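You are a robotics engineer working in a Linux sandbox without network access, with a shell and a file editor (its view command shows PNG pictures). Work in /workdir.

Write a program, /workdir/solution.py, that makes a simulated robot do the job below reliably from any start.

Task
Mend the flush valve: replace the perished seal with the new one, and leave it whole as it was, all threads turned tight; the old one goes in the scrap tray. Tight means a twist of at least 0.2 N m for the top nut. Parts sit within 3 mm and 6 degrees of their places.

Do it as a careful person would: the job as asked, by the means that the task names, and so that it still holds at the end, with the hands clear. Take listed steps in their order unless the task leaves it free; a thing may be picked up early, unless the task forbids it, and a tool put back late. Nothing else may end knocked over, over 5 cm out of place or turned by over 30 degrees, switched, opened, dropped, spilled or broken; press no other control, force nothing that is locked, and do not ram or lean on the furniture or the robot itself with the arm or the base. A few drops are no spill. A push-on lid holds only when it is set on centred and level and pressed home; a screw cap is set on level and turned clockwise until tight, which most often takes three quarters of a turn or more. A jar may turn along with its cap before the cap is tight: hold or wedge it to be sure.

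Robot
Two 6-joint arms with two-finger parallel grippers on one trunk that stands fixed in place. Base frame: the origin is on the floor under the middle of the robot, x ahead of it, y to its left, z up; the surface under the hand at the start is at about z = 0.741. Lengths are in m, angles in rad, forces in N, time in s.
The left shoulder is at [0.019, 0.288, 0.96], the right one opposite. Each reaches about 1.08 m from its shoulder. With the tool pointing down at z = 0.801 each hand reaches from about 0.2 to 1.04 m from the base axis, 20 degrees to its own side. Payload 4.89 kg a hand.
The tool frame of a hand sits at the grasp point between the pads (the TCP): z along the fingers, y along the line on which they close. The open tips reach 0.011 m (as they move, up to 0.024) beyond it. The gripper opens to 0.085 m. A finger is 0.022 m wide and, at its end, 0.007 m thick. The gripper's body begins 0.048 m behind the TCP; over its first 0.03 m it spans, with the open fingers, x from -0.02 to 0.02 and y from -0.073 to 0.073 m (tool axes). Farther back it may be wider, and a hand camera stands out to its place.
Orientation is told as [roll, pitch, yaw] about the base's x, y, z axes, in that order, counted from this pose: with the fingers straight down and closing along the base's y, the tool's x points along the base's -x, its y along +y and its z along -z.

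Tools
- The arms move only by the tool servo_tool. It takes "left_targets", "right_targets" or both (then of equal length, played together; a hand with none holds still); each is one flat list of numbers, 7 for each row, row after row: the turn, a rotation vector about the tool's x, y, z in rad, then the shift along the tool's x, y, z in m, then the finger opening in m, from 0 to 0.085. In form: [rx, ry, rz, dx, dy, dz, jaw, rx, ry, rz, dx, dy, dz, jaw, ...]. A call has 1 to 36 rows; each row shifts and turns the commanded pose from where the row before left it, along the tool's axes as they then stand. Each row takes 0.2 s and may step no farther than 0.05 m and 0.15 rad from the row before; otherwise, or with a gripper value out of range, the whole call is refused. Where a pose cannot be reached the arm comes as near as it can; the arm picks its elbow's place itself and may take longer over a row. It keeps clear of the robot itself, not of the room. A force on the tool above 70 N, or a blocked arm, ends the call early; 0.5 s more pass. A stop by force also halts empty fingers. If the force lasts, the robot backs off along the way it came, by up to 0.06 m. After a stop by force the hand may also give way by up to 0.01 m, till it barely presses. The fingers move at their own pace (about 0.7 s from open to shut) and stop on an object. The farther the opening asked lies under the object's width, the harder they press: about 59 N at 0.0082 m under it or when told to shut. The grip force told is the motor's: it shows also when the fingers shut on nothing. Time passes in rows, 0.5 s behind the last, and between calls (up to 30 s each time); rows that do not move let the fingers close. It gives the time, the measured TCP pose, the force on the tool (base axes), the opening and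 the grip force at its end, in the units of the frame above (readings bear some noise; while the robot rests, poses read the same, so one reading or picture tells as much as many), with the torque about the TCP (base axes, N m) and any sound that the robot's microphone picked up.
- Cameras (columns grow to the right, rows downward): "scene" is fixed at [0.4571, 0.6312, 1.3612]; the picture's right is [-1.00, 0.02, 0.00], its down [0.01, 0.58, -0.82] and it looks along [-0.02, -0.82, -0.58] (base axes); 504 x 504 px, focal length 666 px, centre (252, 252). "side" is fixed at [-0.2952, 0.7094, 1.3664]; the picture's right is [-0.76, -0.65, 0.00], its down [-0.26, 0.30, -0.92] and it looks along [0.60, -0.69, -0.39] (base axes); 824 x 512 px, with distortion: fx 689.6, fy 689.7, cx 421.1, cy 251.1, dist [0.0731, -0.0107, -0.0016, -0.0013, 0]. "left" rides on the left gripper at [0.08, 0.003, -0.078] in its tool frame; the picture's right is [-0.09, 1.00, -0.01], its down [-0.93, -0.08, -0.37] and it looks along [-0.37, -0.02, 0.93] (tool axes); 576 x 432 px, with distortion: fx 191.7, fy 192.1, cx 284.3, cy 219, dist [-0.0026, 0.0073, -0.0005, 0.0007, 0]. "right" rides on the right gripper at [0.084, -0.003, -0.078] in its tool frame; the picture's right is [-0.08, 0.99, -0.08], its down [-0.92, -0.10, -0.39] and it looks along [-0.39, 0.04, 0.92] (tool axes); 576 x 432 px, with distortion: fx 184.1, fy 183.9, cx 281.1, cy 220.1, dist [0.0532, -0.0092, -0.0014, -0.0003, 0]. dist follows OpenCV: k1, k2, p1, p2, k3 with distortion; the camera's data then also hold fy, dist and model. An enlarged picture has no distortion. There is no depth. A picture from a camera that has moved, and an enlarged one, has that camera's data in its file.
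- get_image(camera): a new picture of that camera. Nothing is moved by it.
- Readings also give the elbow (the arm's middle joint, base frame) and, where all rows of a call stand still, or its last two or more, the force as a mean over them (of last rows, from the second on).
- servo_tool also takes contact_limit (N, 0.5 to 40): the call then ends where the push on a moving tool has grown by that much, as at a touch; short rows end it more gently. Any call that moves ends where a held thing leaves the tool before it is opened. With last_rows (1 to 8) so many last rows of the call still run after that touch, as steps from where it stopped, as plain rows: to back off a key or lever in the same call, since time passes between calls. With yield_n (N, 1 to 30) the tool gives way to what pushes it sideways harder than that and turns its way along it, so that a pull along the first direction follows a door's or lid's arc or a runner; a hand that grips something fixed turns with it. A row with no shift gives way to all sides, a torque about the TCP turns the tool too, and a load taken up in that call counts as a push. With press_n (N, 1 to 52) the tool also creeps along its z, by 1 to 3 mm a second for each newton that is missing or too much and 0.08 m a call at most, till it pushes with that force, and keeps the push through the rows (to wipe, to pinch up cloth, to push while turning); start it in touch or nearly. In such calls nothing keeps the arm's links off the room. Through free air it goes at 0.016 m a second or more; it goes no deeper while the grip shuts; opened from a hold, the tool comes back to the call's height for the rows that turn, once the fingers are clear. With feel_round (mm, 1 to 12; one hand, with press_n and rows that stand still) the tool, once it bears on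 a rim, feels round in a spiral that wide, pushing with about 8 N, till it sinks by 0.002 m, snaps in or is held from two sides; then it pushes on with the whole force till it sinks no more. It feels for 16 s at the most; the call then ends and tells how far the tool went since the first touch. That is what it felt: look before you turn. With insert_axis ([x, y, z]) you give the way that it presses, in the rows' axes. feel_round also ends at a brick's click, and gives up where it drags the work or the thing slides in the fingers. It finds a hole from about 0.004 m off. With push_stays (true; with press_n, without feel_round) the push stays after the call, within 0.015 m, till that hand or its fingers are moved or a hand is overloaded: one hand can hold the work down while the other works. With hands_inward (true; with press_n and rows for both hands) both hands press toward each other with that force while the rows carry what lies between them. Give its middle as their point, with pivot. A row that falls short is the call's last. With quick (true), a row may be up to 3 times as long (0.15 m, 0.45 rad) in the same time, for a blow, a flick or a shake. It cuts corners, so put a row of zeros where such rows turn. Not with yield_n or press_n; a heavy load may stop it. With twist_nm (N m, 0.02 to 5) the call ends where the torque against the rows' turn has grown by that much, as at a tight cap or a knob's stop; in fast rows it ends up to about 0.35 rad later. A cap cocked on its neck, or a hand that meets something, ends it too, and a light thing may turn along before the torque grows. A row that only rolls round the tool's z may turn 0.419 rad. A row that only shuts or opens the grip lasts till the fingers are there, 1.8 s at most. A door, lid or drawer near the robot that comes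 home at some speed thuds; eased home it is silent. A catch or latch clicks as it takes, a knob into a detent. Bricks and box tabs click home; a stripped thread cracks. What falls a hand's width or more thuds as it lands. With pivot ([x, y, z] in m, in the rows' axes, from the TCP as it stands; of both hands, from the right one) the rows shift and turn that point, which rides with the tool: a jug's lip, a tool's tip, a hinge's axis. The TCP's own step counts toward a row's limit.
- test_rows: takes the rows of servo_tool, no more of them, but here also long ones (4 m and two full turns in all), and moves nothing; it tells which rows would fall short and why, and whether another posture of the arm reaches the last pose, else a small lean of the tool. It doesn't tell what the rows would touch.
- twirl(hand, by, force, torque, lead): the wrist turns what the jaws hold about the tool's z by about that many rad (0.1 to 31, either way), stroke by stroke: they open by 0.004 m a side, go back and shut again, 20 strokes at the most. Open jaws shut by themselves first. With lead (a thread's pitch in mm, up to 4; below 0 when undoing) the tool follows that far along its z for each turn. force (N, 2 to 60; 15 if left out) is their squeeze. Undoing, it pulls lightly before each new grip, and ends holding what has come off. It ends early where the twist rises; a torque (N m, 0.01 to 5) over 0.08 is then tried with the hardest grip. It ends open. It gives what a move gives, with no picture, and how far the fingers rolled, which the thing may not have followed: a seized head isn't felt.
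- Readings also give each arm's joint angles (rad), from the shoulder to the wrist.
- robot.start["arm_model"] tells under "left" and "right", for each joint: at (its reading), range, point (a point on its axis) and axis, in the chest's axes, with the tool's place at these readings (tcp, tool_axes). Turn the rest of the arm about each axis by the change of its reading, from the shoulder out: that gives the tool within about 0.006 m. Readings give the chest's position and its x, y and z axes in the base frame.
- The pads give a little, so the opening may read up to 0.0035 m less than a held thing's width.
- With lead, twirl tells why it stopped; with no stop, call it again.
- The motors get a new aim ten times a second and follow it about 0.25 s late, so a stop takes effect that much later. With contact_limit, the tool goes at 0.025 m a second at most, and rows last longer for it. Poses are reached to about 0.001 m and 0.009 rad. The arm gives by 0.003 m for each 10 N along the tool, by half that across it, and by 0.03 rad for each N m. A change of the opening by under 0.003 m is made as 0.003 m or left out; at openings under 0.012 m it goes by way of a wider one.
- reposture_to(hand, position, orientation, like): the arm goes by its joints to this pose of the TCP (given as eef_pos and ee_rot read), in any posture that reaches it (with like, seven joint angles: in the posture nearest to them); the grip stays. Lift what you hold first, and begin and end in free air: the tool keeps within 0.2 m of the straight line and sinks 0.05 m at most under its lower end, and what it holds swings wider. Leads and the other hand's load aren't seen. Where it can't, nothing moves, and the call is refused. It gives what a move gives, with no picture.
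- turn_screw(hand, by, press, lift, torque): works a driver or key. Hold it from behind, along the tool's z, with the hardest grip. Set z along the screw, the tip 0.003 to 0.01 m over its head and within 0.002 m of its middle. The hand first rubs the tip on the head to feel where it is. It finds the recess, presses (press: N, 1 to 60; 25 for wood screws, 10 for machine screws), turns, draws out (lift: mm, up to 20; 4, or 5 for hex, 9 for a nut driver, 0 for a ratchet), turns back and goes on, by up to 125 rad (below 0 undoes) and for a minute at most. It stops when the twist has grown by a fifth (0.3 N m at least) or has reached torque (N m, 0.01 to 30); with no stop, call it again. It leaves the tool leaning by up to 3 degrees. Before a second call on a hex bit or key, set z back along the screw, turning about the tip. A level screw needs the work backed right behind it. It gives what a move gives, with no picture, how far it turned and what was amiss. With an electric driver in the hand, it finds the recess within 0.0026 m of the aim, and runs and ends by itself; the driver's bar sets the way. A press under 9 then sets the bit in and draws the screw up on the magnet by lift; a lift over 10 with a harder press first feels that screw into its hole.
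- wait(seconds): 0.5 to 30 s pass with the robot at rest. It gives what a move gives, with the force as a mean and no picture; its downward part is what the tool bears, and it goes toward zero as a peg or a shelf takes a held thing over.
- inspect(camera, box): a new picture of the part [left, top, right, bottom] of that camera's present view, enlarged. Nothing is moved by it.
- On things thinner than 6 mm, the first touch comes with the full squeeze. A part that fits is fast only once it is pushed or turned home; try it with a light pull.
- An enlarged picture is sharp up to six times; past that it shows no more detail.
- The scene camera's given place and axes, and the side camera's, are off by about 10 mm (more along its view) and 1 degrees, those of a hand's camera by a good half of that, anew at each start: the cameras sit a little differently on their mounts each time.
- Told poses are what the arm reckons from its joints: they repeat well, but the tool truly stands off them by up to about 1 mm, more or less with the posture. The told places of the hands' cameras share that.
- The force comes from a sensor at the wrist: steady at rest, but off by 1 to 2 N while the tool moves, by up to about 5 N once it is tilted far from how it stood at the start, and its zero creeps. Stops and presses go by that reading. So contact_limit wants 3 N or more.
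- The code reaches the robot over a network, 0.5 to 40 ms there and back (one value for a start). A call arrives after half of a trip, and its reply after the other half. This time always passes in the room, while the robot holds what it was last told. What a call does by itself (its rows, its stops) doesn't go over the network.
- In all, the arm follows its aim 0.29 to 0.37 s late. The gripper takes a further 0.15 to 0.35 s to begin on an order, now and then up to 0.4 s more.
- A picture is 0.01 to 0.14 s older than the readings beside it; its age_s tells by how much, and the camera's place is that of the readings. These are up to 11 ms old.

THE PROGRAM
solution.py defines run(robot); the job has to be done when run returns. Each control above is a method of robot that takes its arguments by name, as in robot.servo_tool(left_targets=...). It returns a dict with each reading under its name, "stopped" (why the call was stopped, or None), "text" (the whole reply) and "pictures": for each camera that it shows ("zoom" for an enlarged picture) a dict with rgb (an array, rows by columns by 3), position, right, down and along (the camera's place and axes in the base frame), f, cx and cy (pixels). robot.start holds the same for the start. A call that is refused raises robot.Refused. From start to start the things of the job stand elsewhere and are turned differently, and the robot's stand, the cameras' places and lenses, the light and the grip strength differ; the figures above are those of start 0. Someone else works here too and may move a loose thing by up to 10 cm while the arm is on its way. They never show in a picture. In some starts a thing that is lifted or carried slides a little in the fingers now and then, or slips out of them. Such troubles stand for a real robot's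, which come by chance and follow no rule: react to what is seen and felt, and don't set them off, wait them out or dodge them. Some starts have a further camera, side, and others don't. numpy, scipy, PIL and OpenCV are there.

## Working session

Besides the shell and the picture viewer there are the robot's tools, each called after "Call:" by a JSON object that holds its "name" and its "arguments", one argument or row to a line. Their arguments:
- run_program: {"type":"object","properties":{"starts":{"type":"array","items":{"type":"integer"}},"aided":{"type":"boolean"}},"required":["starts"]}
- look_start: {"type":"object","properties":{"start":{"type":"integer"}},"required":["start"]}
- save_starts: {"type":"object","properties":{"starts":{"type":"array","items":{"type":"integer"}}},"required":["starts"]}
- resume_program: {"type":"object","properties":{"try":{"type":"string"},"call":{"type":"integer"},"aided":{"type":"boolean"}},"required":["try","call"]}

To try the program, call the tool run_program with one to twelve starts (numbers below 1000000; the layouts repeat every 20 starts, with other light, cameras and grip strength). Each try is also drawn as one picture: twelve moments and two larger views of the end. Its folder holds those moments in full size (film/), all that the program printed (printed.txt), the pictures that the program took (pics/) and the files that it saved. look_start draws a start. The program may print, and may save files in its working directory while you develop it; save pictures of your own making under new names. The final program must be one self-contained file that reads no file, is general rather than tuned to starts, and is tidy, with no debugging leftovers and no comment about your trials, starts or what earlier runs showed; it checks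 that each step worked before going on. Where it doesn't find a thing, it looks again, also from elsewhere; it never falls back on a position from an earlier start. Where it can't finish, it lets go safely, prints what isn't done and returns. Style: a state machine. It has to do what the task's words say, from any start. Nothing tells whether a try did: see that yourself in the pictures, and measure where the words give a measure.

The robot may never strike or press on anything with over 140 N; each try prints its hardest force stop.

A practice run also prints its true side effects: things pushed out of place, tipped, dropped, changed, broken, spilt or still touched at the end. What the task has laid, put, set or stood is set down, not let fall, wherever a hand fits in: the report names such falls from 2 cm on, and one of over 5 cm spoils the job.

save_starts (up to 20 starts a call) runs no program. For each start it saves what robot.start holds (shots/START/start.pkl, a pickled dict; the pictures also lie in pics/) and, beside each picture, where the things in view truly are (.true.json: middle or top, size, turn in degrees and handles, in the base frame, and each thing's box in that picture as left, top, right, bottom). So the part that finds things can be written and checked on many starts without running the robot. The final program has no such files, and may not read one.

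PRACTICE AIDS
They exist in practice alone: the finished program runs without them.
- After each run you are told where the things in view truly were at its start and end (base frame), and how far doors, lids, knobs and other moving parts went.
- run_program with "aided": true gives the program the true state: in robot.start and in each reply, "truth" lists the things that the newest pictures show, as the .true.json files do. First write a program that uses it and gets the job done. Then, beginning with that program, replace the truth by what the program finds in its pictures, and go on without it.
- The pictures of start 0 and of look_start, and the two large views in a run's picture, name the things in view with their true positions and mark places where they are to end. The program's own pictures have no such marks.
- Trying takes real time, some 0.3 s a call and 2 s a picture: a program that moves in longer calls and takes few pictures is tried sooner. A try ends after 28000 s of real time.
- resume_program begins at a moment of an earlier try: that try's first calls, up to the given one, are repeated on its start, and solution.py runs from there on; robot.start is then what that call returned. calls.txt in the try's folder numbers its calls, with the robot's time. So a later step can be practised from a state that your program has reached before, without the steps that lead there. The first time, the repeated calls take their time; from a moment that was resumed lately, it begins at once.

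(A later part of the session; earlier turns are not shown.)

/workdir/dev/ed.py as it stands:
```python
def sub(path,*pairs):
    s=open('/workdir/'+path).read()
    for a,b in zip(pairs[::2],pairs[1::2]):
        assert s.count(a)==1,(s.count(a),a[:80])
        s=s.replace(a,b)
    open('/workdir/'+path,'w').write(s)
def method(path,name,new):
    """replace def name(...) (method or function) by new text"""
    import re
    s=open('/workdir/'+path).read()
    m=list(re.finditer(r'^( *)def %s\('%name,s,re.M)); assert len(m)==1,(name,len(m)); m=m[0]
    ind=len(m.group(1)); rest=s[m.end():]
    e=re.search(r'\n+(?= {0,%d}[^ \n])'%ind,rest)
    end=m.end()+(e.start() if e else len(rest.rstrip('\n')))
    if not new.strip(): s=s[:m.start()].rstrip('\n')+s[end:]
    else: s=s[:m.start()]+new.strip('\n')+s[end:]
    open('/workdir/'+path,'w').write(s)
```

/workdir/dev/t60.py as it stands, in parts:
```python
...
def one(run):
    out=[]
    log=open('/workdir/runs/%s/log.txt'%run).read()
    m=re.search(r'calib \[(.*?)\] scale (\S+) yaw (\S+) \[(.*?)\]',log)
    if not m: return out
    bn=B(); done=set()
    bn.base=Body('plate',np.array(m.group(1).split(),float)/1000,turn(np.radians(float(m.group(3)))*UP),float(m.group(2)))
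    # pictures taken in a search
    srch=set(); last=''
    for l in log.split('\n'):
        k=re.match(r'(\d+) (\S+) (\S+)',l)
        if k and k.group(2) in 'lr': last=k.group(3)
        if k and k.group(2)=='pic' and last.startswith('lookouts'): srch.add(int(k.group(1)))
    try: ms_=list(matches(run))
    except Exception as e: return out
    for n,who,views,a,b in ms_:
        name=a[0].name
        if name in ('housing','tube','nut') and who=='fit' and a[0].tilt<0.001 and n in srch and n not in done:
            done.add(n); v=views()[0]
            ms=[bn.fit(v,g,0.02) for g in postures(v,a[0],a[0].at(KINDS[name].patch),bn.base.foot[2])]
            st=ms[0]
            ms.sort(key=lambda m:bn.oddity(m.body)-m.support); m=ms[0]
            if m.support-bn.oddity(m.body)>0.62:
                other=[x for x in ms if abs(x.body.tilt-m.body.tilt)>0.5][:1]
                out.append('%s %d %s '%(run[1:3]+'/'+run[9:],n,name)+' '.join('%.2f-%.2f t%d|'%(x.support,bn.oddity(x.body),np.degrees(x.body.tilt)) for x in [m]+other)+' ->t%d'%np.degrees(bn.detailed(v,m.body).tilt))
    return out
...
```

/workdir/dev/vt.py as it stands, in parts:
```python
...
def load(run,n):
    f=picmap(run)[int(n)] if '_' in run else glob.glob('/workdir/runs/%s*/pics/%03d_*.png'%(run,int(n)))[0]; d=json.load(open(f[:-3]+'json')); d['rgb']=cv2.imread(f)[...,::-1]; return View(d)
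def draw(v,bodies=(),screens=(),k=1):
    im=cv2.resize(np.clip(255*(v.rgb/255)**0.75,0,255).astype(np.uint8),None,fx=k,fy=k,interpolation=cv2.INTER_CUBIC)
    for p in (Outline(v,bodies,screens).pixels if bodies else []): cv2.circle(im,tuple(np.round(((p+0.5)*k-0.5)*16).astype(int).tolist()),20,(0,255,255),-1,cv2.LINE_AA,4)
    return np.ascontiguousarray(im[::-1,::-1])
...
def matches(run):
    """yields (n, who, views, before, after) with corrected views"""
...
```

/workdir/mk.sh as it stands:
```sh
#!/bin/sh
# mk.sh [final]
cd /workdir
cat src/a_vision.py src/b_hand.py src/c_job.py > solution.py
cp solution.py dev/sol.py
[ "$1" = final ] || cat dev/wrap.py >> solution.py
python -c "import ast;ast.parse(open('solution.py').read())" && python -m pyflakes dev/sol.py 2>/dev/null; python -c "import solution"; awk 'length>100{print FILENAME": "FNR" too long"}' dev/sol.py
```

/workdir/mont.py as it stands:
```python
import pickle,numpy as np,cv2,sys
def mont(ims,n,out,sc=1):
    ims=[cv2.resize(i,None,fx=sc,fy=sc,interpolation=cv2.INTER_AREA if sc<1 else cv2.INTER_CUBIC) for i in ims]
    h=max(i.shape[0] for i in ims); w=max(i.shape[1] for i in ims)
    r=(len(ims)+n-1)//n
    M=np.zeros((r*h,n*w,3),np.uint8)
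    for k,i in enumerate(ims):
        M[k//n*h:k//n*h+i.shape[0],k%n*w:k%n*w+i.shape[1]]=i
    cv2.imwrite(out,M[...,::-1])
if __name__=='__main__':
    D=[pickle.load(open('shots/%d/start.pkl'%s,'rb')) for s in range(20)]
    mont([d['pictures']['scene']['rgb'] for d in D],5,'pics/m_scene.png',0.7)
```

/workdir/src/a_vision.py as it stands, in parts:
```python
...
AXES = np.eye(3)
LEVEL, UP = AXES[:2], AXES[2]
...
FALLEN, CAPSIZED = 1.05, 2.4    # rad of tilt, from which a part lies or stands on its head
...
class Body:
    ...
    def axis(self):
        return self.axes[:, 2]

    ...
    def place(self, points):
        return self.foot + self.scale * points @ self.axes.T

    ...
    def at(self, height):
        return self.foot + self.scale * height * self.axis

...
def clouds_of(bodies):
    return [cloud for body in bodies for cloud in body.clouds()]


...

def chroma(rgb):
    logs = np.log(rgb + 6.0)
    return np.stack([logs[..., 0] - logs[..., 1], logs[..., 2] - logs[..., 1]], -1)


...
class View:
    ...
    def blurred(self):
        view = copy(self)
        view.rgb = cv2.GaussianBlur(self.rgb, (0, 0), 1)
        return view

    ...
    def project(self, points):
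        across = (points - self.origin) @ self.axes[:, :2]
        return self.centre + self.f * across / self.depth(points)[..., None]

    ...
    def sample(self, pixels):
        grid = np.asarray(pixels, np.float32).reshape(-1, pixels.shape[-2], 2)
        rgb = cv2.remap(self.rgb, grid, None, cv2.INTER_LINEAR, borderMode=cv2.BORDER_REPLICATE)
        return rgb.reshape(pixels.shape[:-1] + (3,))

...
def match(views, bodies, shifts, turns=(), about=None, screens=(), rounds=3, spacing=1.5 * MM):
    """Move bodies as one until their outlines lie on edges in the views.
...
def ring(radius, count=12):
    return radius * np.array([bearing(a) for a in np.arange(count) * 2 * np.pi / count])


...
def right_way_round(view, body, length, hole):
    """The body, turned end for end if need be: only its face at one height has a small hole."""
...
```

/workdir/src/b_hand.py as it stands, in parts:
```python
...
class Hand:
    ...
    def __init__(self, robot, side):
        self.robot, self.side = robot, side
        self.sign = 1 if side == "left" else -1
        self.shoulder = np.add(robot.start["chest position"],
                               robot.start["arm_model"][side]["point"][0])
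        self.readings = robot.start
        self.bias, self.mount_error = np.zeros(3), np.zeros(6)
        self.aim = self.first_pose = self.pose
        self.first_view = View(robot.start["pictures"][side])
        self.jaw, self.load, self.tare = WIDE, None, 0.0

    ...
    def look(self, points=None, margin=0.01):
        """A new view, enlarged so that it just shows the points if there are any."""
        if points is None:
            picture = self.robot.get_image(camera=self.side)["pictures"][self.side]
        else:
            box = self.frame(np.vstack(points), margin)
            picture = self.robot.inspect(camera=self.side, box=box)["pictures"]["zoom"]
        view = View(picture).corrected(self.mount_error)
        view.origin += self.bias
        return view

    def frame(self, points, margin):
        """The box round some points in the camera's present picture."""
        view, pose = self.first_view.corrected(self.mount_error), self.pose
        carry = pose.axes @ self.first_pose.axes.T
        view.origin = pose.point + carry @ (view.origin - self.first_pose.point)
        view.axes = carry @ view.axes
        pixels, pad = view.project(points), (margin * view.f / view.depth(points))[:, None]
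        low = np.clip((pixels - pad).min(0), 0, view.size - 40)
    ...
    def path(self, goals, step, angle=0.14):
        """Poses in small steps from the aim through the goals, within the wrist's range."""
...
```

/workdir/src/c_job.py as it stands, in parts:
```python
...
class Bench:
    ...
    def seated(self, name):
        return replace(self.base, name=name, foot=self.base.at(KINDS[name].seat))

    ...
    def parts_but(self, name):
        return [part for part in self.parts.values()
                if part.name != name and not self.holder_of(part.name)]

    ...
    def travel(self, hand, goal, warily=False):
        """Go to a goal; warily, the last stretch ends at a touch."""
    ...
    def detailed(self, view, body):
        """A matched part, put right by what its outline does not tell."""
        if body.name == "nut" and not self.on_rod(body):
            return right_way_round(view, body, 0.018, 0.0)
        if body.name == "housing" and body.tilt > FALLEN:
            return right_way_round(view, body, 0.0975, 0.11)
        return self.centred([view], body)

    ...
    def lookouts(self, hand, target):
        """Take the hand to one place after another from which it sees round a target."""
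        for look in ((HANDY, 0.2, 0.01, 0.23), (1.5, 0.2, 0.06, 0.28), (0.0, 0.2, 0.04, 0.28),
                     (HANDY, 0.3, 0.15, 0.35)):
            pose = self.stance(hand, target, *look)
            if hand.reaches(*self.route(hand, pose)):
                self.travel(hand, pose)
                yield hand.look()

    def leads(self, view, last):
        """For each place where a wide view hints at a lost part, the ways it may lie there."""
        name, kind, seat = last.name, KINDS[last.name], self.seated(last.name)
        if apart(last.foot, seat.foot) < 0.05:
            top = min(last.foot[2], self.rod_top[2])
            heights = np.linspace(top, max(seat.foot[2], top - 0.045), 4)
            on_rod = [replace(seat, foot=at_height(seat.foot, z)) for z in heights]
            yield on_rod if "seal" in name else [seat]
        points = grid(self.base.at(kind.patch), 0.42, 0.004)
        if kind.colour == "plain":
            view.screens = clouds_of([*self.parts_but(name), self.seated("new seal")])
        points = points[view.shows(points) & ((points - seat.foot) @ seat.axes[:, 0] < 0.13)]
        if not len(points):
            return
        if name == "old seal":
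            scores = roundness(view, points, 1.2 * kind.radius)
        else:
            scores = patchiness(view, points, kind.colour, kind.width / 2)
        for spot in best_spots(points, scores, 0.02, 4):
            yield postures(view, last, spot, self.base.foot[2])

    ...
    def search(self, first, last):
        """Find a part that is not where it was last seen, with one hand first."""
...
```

View /workdir/pics/a.png

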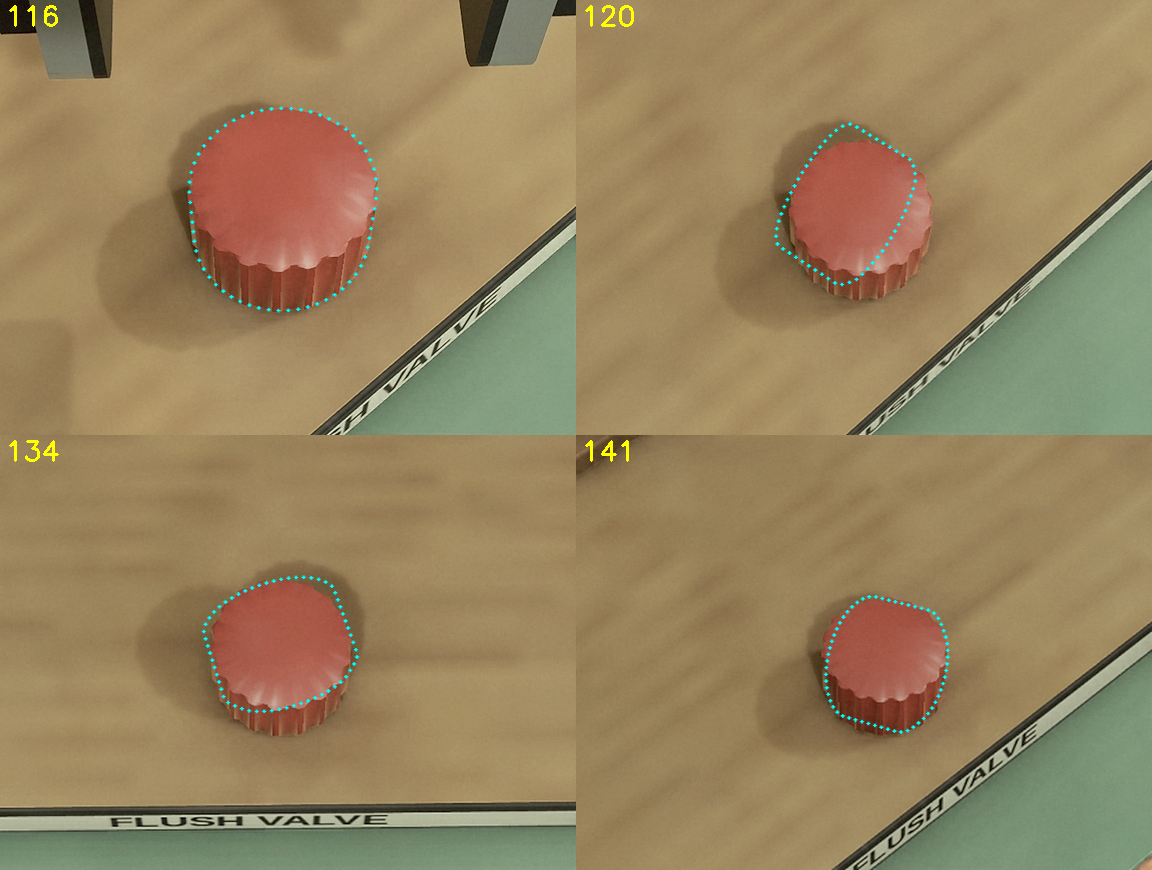

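```bash
cd /workdir/dev; cat > t61.py <<'EOF'
from vt import *
runs=[r.split('/')[-2] for r in sorted(glob.glob('/workdir/runs/0*/matches.pkl'))]
seen={}
for run in runs[::-1]:
    st=run.split('start')[1]
    if st in seen or not glob.glob('/workdir/runs/%s/pics/*.png'%run): continue
    try: ms=list(matches(run))
    except Exception as e: continue
    row={}
    for n,who,views,a,b in ms:
        name=a[0].name
        if who=='fit' and name in ('nut','tube','new seal') and b[0].tilt<0.001 and b[0].foot[2]<0.79 and name not in row:
            try: v=views()[0]
            except Exception: continue
            m=match([v],b,AXES*0.003)
            if m.support<0.55: continue
            body=m.body
            h,r={'nut':(0.016,0.012),'tube':(0.055,0.005),'new seal':(0.006,0.02)}[name]
            c=np.median(chroma(v.sample(v.project(body.place(ring(r,24)+h*UP)))),0)
            w=np.percentile(chroma(v.sample(v.project(body.place(ring(0.035,24))))),[50,90],0)
            row[name]=(m.support,c,w,n)
    if 'nut' in row: seen[st]=(run,row)
rows=sorted(seen.items(),key=lambda kv:kv[1][1]['nut'][1][0])
print(len(rows))
for st,(run,row) in rows[:14]+rows[14:-6:6]+rows[-6:]:
    print(run[:3],st,'nut %.2f red %.2f blue %.2f wood %.2f/%.2f %.2f'%(row['nut'][0],*row['nut'][1],row['nut'][2][0][0],row['nut'][2][1][0],row['nut'][2][0][1]),*['| %s %.2f %s'%(k,row[k][0],row[k][1]) for k in ('tube','new seal') if k in row])
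EOF
timeout 550 python t61.py 2>&1 | tail -40
```

```text
51
028 1630 nut 0.62 red 0.81 blue -0.22 wood 0.20/0.22 -0.44 | tube 0.93 [-0.6  -0.55] | new seal 1.00 [-0.61  0.32]
019 28 nut 0.92 red 1.02 blue -0.73 wood 0.44/0.48 -0.44 | tube 0.90 [-0.52 -0.45] | new seal 1.00 [-0.54  0.53]
020 39 nut 0.76 red 1.03 blue -0.47 wood 0.32/0.36 -0.57 | new seal 1.00 [-0.45  0.29]
027 62 nut 0.91 red 1.04 blue -0.40 wood 0.33/0.35 -0.52 | new seal 1.00 [-0.42  0.36]
028 1218 nut 0.97 red 1.06 blue -1.27 wood 0.41/0.44 -0.56 | tube 0.91 [-0.6  -0.86] | new seal 1.00 [-0.37  0.36]
021 51 nut 0.91 red 1.07 blue -0.26 wood 0.29/0.32 -0.70 | tube 0.92 [-0.84 -0.39] | new seal 1.00 [-0.54  0.68]
028 3200 nut 0.97 red 1.09 blue -0.97 wood 0.47/0.50 -0.52 | tube 0.86 [-0.47 -0.59] | new seal 1.00 [-0.3   0.35]
023 55 nut 0.94 red 1.10 blue -0.04 wood 0.28/0.30 -0.58 | new seal 1.00 [-0.53  0.35]
027 61 nut 0.94 red 1.11 blue 0.17 wood 0.34/0.40 -0.54 | new seal 1.00 [-0.57  0.34]
020 32 nut 0.90 red 1.12 blue -0.25 wood 0.41/0.44 -0.54 | tube 0.78 [-0.38 -0.79] | new seal 1.00 [-0.45  0.48]
028 2609 nut 0.97 red 1.13 blue 0.19 wood 0.31/0.32 -0.51 | tube 0.89 [-0.59 -0.65] | new seal 0.99 [-0.49  0.37]
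025 59 nut 0.96 red 1.13 blue -1.48 wood 0.42/0.45 -0.50 | tube 0.86 [-0.51 -0.63] | new seal 1.00 [-0.36  0.39]
023 56 nut 0.97 red 1.15 blue 0.07 wood 0.29/0.31 -0.41 | tube 0.88 [-0.54 -0.72] | new seal 1.00 [-0.56  0.32]
021 43 nut 0.94 red 1.16 blue -0.18 wood 0.43/0.47 -0.34 | tube 0.79 [-0.37 -0.78] | new seal 1.00 [-0.42  0.42]
027 73 nut 0.98 red 1.17 blue -0.98 wood 0.22/0.23 -0.51 | tube 0.89 [-0.64 -0.76] | new seal 1.00 [-0.52  0.44]
021 45 nut 0.98 red 1.21 blue -0.17 wood 0.37/0.39 -0.33 | tube 0.90 [-0.62 -0.65] | new seal 1.00 [-0.42  0.57]
025 54 nut 0.98 red 1.26 blue -0.84 wood 0.31/0.34 -0.62 | tube 0.83 [-0.43 -0.82] | new seal 1.00 [-0.37  0.3 ]
021 44 nut 0.96 red 1.30 blue -0.78 wood 0.42/0.45 -0.57 | tube 0.87 [-0.48 -0.45] | new seal 1.00 [-0.41  0.35]
028 1421 nut 1.00 red 1.32 blue -0.27 wood 0.43/0.46 -0.56 | tube 0.86 [-0.4 -0.6] | new seal 1.00 [-0.47  0.48]
028 2205 nut 1.00 red 1.40 blue -0.29 wood 0.40/0.43 -0.45 | tube 0.84 [-0.47 -0.72] | new seal 1.00 [-0.41  0.41]
021 49 nut 0.98 red 1.41 blue 0.23 wood 0.36/0.38 -0.53 | tube 0.86 [-0.52 -0.75] | new seal 1.00 [-0.5   0.34]
021 40 nut 1.00 red 1.42 blue -0.27 wood 0.43/0.45 -0.55 | tube 0.86 [-0.51 -0.77] | new seal 1.00 [-0.45  0.24]
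028 2408 nut 0.98 red 1.46 blue 0.04 wood 0.49/0.53 -0.76 | tube 0.90 [-0.65 -0.94] | new seal 1.00 [-0.51  0.47]
028 3003 nut 0.98 red 1.49 blue -0.04 wood 0.34/0.36 -0.50 | tube 0.82 [-0.57 -1.07] | new seal 1.00 [-0.51  0.54]
020 38 nut 0.98 red 1.52 blue 0.12 wood 0.39/0.41 -0.55 | tube 0.80 [-0.46 -1.07] | new seal 1.00 [-0.4  0.4]
028 1012 nut 1.00 red 1.53 blue -0.48 wood 0.55/0.58 -0.64 | tube 0.83 [-0.38 -0.94] | new seal 1.00 [-0.44  0.52]
```

```bash
cd /workdir/dev; cat > t62.py <<'EOF'
from vt import *
runs=[r.split('/')[-2] for r in sorted(glob.glob('/workdir/runs/028*/matches.pkl'))]+['019_start28','020_start39','025_start54','020_start32','027_start73']
for run in runs:
    log=open('/workdir/runs/%s/log.txt'%run).read()
    m=re.search(r'calib \[(.*?)\] scale (\S+) yaw (\S+) \[(.*?)\]',log)
    foot=np.array(m.group(1).split(),float)/1000
    left=[int(x) for x in re.findall(r'^(\d+) pic left',log,re.M)]
    cal=[n for n in left if 4<n<48]
    reds=[]
    for n in cal[:5]:
        v=load(run,n).blurred(); reds.append(np.median(chroma(v.sample(v.project(foot+ring(0.085,24))))[:,0]))
    gain=np.exp(0.38-reds[0])
    res={}
    for n,who,views,a,b in matches(run):
        name=a[0].name
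        if who in('fit','review_load') and name in ('nut','tube','new seal') and b[0].tilt<0.05 and n in left and n not in res.get(name,{}):
            v=views()[-1]
            s0=match([v],b,AXES*0.003).support
            v.rgb=v.rgb*np.float32([gain,1,1])
            s1=match([v],b,AXES*0.003).support
            if max(s0,s1)>0.55: res.setdefault(name,{})[n]=(s0,s1)
    print(run[9:],np.array(reds),*['%s min %s mean %s'%(k[:4],np.min(list(r.values()),0),np.mean(list(r.values()),0)) for k,r in res.items() if k!='new seal'])
EOF
timeout 550 python t62.py 2>&1 | tail -40
```

```text
1012 [0.51 0.51 0.51 0.51 0.57] nut min [0.95 0.95] mean [0.99 0.99] tube min [0.78 0.85] mean [0.87 0.94]
1218 [0.42 0.45 0.46 0.45 0.42] nut min [0.89 0.9 ] mean [0.95 0.95] tube min [0.83 0.84] mean [0.93 0.94]
1421 [0.38 0.38 0.41 0.42 0.38] nut min [0.94 0.94] mean [0.97 0.97] tube min [0.82 0.83] mean [0.88 0.89]
1630 [0.25 0.2  0.21 0.2  0.21] nut min [0.48 0.76] mean [0.72 0.89] tube min [0.93 0.88] mean [0.96 0.93]
1815 [0.28 0.29 0.28 0.29 0.27] nut min [0.97 0.98] mean [0.99 1.  ] tube min [0.9  0.86] mean [0.92 0.88]
2017 [0.34 0.36 0.35 0.34 0.34] nut min [0.95 0.95] mean [0.97 0.97] tube min [0.87 0.86] mean [0.9  0.89]
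2205 [0.4  0.4  0.39 0.39 0.39] nut min [0.95 0.94] mean [0.98 0.98] tube min [0.83 0.83] mean [0.85 0.86]
2408 [0.45 0.45 0.44 0.44 0.46] nut min [0.97 0.95] mean [0.97 0.97] tube min [0.9  0.91] mean [0.93 0.94]
2609 [0.31 0.29 0.3  0.32 0.3 ] nut min [0.89 0.92] mean [0.96 0.98] tube min [0.89 0.87] mean [0.91 0.89]
2813 [0.32 0.31 0.3  0.31 0.33] nut min [0.95 0.95] mean [0.97 0.98] tube min [0.92 0.91] mean [0.96 0.95]
3003 [0.37 0.37 0.37 0.38 0.35] nut min [0.98 0.98] mean [0.99 0.99] tube min [0.78 0.77] mean [0.84 0.84]
3200 [0.42 0.43 0.42 0.41 0.42] nut min [0.92 0.9 ] mean [0.95 0.94] tube min [0.86 0.89] mean [0.91 0.92]
28 [0.44 0.45 0.44 0.42 0.44] nut min [0.92 0.82] mean [0.94 0.9 ] tube min [0.81 0.86] mean [0.91 0.94]
39 [0.32 0.31 0.31 0.31 0.32] nut min [0.76 0.81] mean [0.87 0.91]
54 [0.33 0.34 0.35 0.35 0.34] nut min [0.95 0.98] mean [0.97 0.99] tube min [0.55 0.53] mean [0.64 0.64]
32 [0.4  0.38 0.39 0.44 0.4 ] nut min [0.9 0.9] mean [0.96 0.96] tube min [0.76 0.76] mean [0.83 0.84]
73 [0.2  0.2  0.2  0.2  0.21] nut min [0.92 0.95] mean [0.95 0.98] tube min [0.8  0.77] mean [0.85 0.81]
```

```bash
cd /workdir; cat > /tmp/e2.py <<'EOF'
import sys; sys.path.insert(0,'/workdir/dev')
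from ed import *
sub('src/b_hand.py','''        self.bias, self.mount_error = np.zeros(3), np.zeros(6)
''','''        self.bias, self.mount_error, self.red_gain = np.zeros(3), np.zeros(6), 1.0
''','''        view.origin += self.bias
        return view
''','''        view.origin += self.bias
        view.rgb[..., 0] *= self.red_gain
        return view

    def balance(self, wood):
        """Take out the camera's colour cast, by the tint of some points on the bare board."""
        view = self.look().blurred()
        red = np.median(chroma(view.sample(view.project(wood)))[:, 0])
        self.red_gain = np.clip(self.red_gain * np.exp(WOOD_RED - red), 0.87, 1.25)
''')
sub('src/a_vision.py','''def chroma(rgb):
''','''WOOD_RED = 0.39                 # the board's red chroma in a picture without a colour cast


def chroma(rgb):
    """How much redder and how much bluer than green pixels are, on a log scale."""
''')
sub('src/c_job.py','''                self.travel(hand, pose)
                view = hand.look([foot + ring(0.065)''','''                self.travel(hand, pose)
                if not sights:
                    hand.balance(foot + ring(0.085, 24))
                view = hand.look([foot + ring(0.065)''')
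EOF
python /tmp/e2.py; ./mk.sh; cat inj.sh; cat dev/wrap.py | head -80; df -h /workdir | tail -1
```

```text
#!/bin/sh
# inj.sh SEED "PLAN dict"
cd /workdir; ./mk.sh; printf '\nSEED=%s\nPLAN=%s\n' "$1" "$2" >> solution.py; cat dev/inject.py >> solution.py; python -c "import solution"


# ================= dev only: logging (never feeds back into the program)
import time as _time, traceback as _tb, pickle as _pk
_NAMES={'nut':'top nut','housing':'valve housing','tube':'lift tube','bare tube':'lift tube','float':'valve float','old seal':'perished seal','new seal':'new seal','plate':'flush valve base','rod':'flush valve base','rod end':'flush valve base'}
_H={'nut':.009,'housing':.055,'tube':.034,'bare tube':.034,'old seal':.003,'new seal':.003,'plate':.064,'rod':.064,'rod end':.064,'float':.019}
class _L:
    f=None; T={}; n=0; seen={}; clock=0
def _log(*a):
    if _L.f is None: _L.f=open('log.txt','w')
    print(*a,file=_L.f); _L.f.flush()
def _v(x,k=1000,d=1): return '['+' '.join('%.*f'%(d,k*a) for a in x)+']'
def _err(b):
    t=_L.T.get(_NAMES[b.name])
    return '' if t is None else 'ERR'+_v(b.at(_H[b.name])-np.array(t['centre']))+' ttilt %s'%t['tilt']
class _Robot:
    def __init__(s,r): s.r=r; s.start=r.start; s.Refused=r.Refused; s.up(r.start)
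    def up(s,r):
        out=[]
        for t in r.get('truth',[]) or []:
            _L.T[t['name']]=t
            if 'centre' in t and t['name'] in (*_NAMES.values(),'scrap tray'):
                k=(np.array(t['centre']),t.get('yaw',0),t.get('tilt',0)); o=_L.seen.get(t['name'])
                if o is None or abs(o[0]-k[0]).max()>0.0015 or abs(o[1]-k[1])>2 or abs(o[2]-k[2])>1:
                    _L.seen[t['name']]=k; out.append('{%s %s y%d t%d}'%(t['name'][-7:],_v(k[0],d=0),k[1],k[2]))
        return out
    def __getattr__(s,name):
        def call(**k):
            _L.n+=1
            r=getattr(s.r,name)(**k); ch=s.up(r)
            if name=='servo_tool':
                h='left' if 'left_targets' in k else 'right'; _L.clock=r['clock']
                who=[f.name for f in _tb.extract_stack()[-7:-2] if f.name not in('move','run','_w','follow')][-2:]
                _log(_L.n,h[0],'/'.join(who),'t%.0f'%r['clock'],_v(r[h+'_eef_pos']),'F'+_v(r.get(h+'_mean force',r[h+'_wrist_force']),1),'M%.2f'%r[h+'_wrist_torque'][2],'g%.1f'%(1000*r[h+'_finger_gap']),
                     'TOUCH' if 'was asked' in (r['stopped'] or '') else 'TWIST' if 'amount asked' in (r['stopped'] or '') else 'LEFT' if 'left the tool' in (r['stopped'] or '') else r['stopped'] or '','SHORT'*('out of reach' in r['text']),
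                     *[l for l in r['text'].split('\n') if not l.startswith(('left','right','chest','clock','taken','stopped','hardest','stops so'))],*ch)
            elif name=='test_rows':
                if 'every row' not in r['text']: _log(_L.n,'test',r['text'][:150])
            else: _log(_L.n,'pic',k.get('camera'),*ch)
            return r
        return call
_match0=match
def match(views,bodies,*a,**k):
    m=_match0(views,bodies,*a,**k)
    who=_tb.extract_stack()[-2].name
    if who not in('fit_valve','<genexpr>','with_float_slid') and (m.support>0.55 or 'search' not in [f.name for f in _tb.extract_stack()[-4:]]): _log('   match',who,m.body.name,'sup %.2f'%m.support,'d'+_v(m.body.foot-bodies[0].foot),'tilt %.1f'%np.degrees(m.body.tilt),_err(m.body))
    _L.matches.append((_L.n,who,[(v.origin,v.axes,v.screens) for v in views],[(b.name,b.foot,b.axes,b.scale) for b in bodies],[(b.name,b.foot,b.axes,b.scale) for b in m.bodies])) if who not in('fit_valve','<genexpr>','with_float_slid') else 0
    return m
_L.matches=[]
_see0=see_valve
def see_valve(v,g):
    b=_see0(v,g); _log('   see_valve',b and _v(b.foot)); return b
_cal0=calibrate
def calibrate(s):
    r=_cal0(s)
    for b,m in r: _log('   calib',_v(b.foot),'scale %.4f yaw %.1f'%(b.scale,np.degrees(angle_of(b.axes[:,0]))),_v(m),_err(b))
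    if 'valve housing' in _L.T: _log('   true scale',_L.T['valve housing']['size'][2]/.11)
    return r
_tray0=see_tray
def see_tray(v,n):
    p=_tray0(v,n); t=_L.T.get('scrap tray'); _log('   tray',None if p is None else (_v(p),t and 'ERR'+_v((p-t['centre'])[:2]))); return p
_pil0=see_pillars
def see_pillars(v,h):
    b=_pil0(v,h); _log('   pillars %.1f'%np.degrees(angle_of(b.axes[:,0])),_L.T.get('valve housing',{}).get('yaw')); return b
def _wrapstate(n):
    f=getattr(Job,n)
    def _w(s):
        _log('==',n,'t%.0f'%_L.clock,'real %.0f'%(_time.time()-_L.t0))
        try: return f(s)
        except Exception as e: _log('!! SETBACK',repr(e)); raise
    setattr(Job,n,_w)
for _n in [s.name.lower() for s in State]+['recover','give_up']: _wrapstate(_n)
def run(robot):
    _L.t0=_time.time()
    try: Job(_Robot(robot)).run()
    finally:
        _pk.dump(_L.matches,open('matches.pkl','wb')); _log('== end t%.0f real %.0f'%(_L.clock,_time.time()-_L.t0))
/dev/vda        252G  8.8G   73G  11% /
```

```bash
cd /workdir/dev; cat > t63.py <<'EOF'
from vt import *
ims=[]
for run in [r.split('/')[-2] for r in sorted(glob.glob('/workdir/runs/0*/matches.pkl'))][::-1]:
    if not glob.glob('/workdir/runs/%s/pics/*.png'%run): continue
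    done=set()
    try: ms=list(matches(run))
    except Exception: continue
    for n,who,views,a,b in ms:
        if who=='fit' and a[0].name=='housing' and b[0].tilt>FALLEN and n not in done and np.linalg.norm(a[0].foot-b[0].foot)<0.03:
            v=views()[0]; m=match([v],b,AXES*0.002,rounds=1)
            if m.support<0.68: continue
            done.add(n)
            r=right_way_round(v,m.body,0.0975,0.11)
            im=draw(v,[r]); p=v.project(r.at(0.11)); 
            cv2.circle(im,(int(im.shape[1]-1-p[0]),int(im.shape[0]-1-p[1])),8,(255,0,0),2)
            im=cv2.resize(im,(300,240)); cv2.putText(im,'%s %d %s'%(run[1:3]+'/'+run[9:],n,'FLIP' if r.axis@m.body.axis<0 else ''),(3,18),0,0.6,(255,255,0),2); ims.append(im)
print(len(ims))
ims=ims[:25]+[ims[0]*0]*25
cv2.imwrite('/workdir/pics/a.png',np.vstack([np.hstack(ims[i:i+5]) for i in range(0,25,5)])[...,::-1])
EOF
timeout 550 python t63.py 2>&1 | tail
```

```text
(no output)
```

View /workdir/pics/a.png

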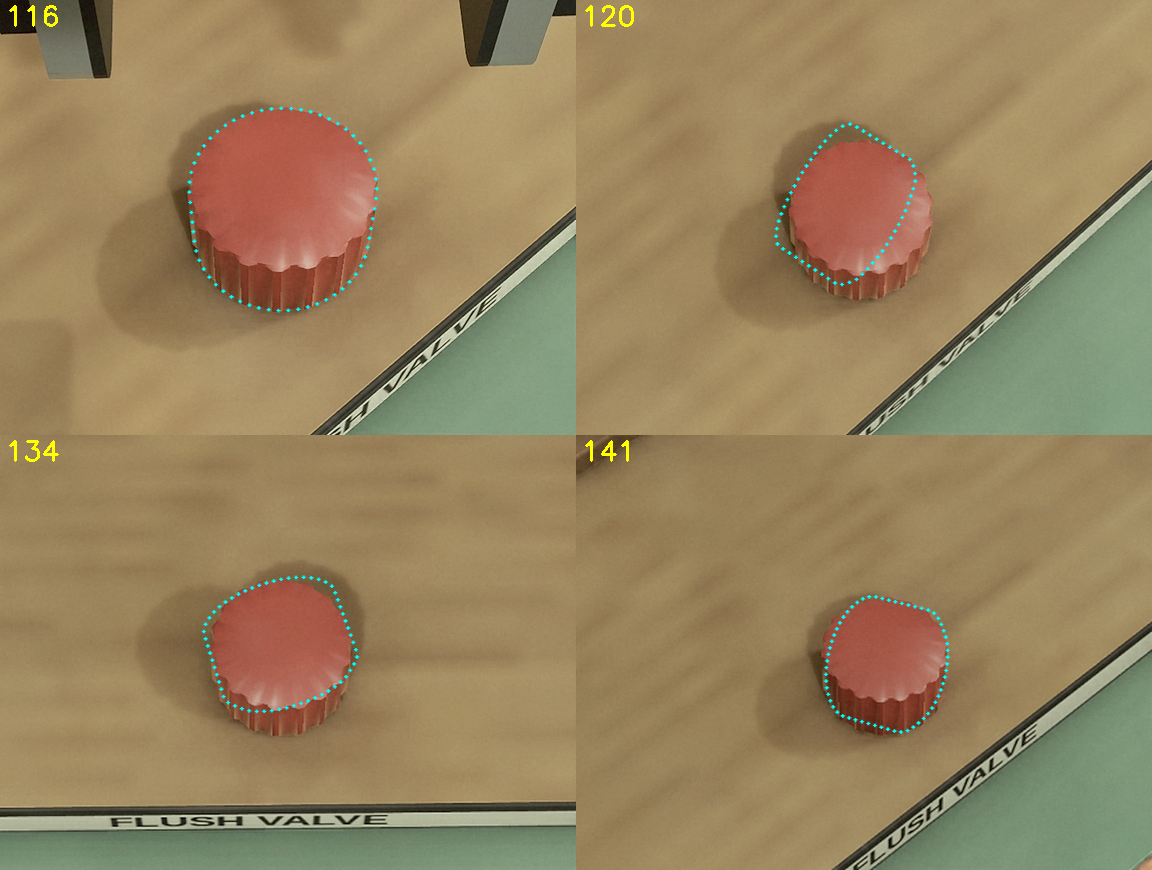

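```bash
cd /workdir/dev; python - <<'EOF'
s=open('t63.py').read()
s=s.replace("""    done=set()
""","""    done=set(); good=set(); k=0; cache={}
    for l in open('/workdir/runs/%s/log.txt'%run):
        q=re.match(r'(\\d+) ',l)
        if q: k=int(q.group(1))
        q=re.search(r'match fit housing sup (\\S+) .*\\] tilt (\\S+)',l)
        if q and float(q.group(1))>0.7 and float(q.group(2))>60: good.add(k)
    if not good: continue
""").replace("and n not in done","and n in good and n not in done and len(done)<6").replace("v=views()[0];","v=cache.get(n) or cache.setdefault(n,views()[0]);")
open('t63.py','w').write(s)
EOF
rm ../pics/a.png; time timeout 400 python t63.py 2>&1 | tail
```

```text
55
real	0m12.887s
user	0m12.003s
sys	0m0.344s
```

View /workdir/pics/a.png

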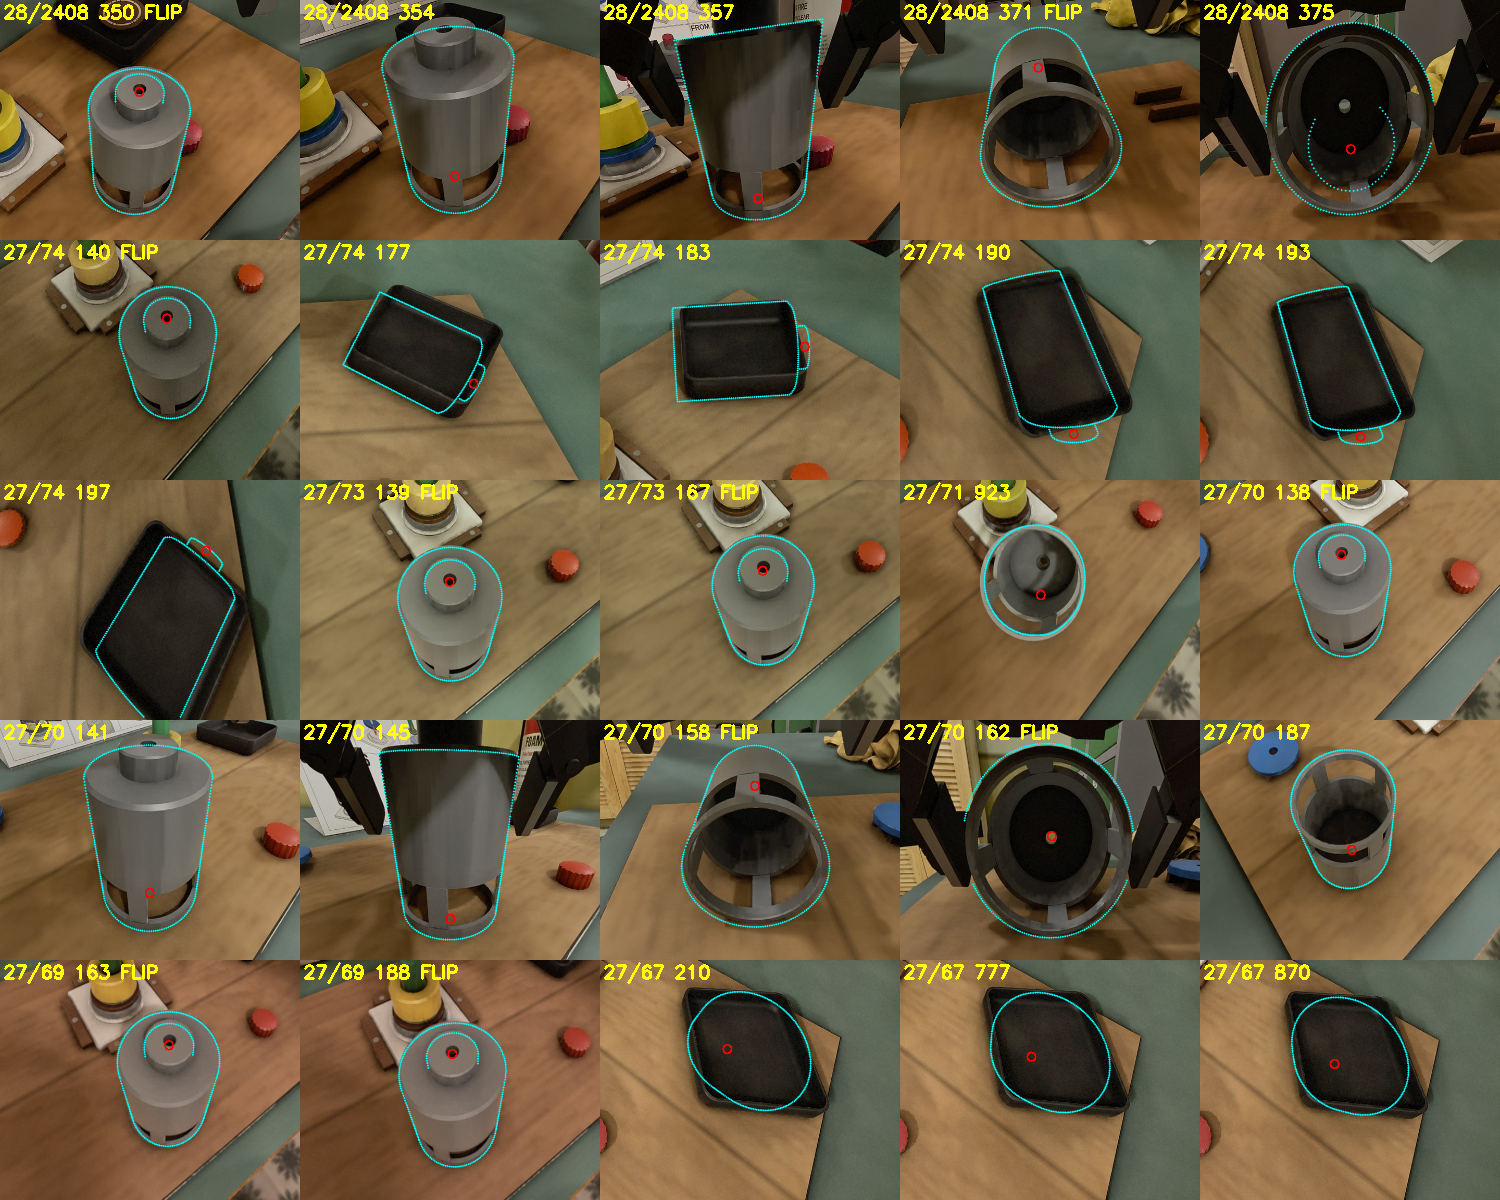

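```bash
cd /workdir; cat > /tmp/e3.py <<'EOF'
import sys; sys.path.insert(0,'/workdir/dev')
from ed import *
sub('src/c_job.py','0.0975, 0.11','0.096, 0.11','''            view.screens = clouds_of([*self.parts_but(name), self.seated("new seal")])
''','''            view.screens = clouds_of([*self.parts_but(name), self.seated("new seal")])
        if name == "housing":
            view.screens.append(self.tray + ring(0.075) + 0.012 * UP)
''')
EOF
python /tmp/e3.py; ./mk.sh; cp -r src old/src_029; rm -rf runs/00*/pics runs/01[0-8]*/pics
```

```text
(no output)
```

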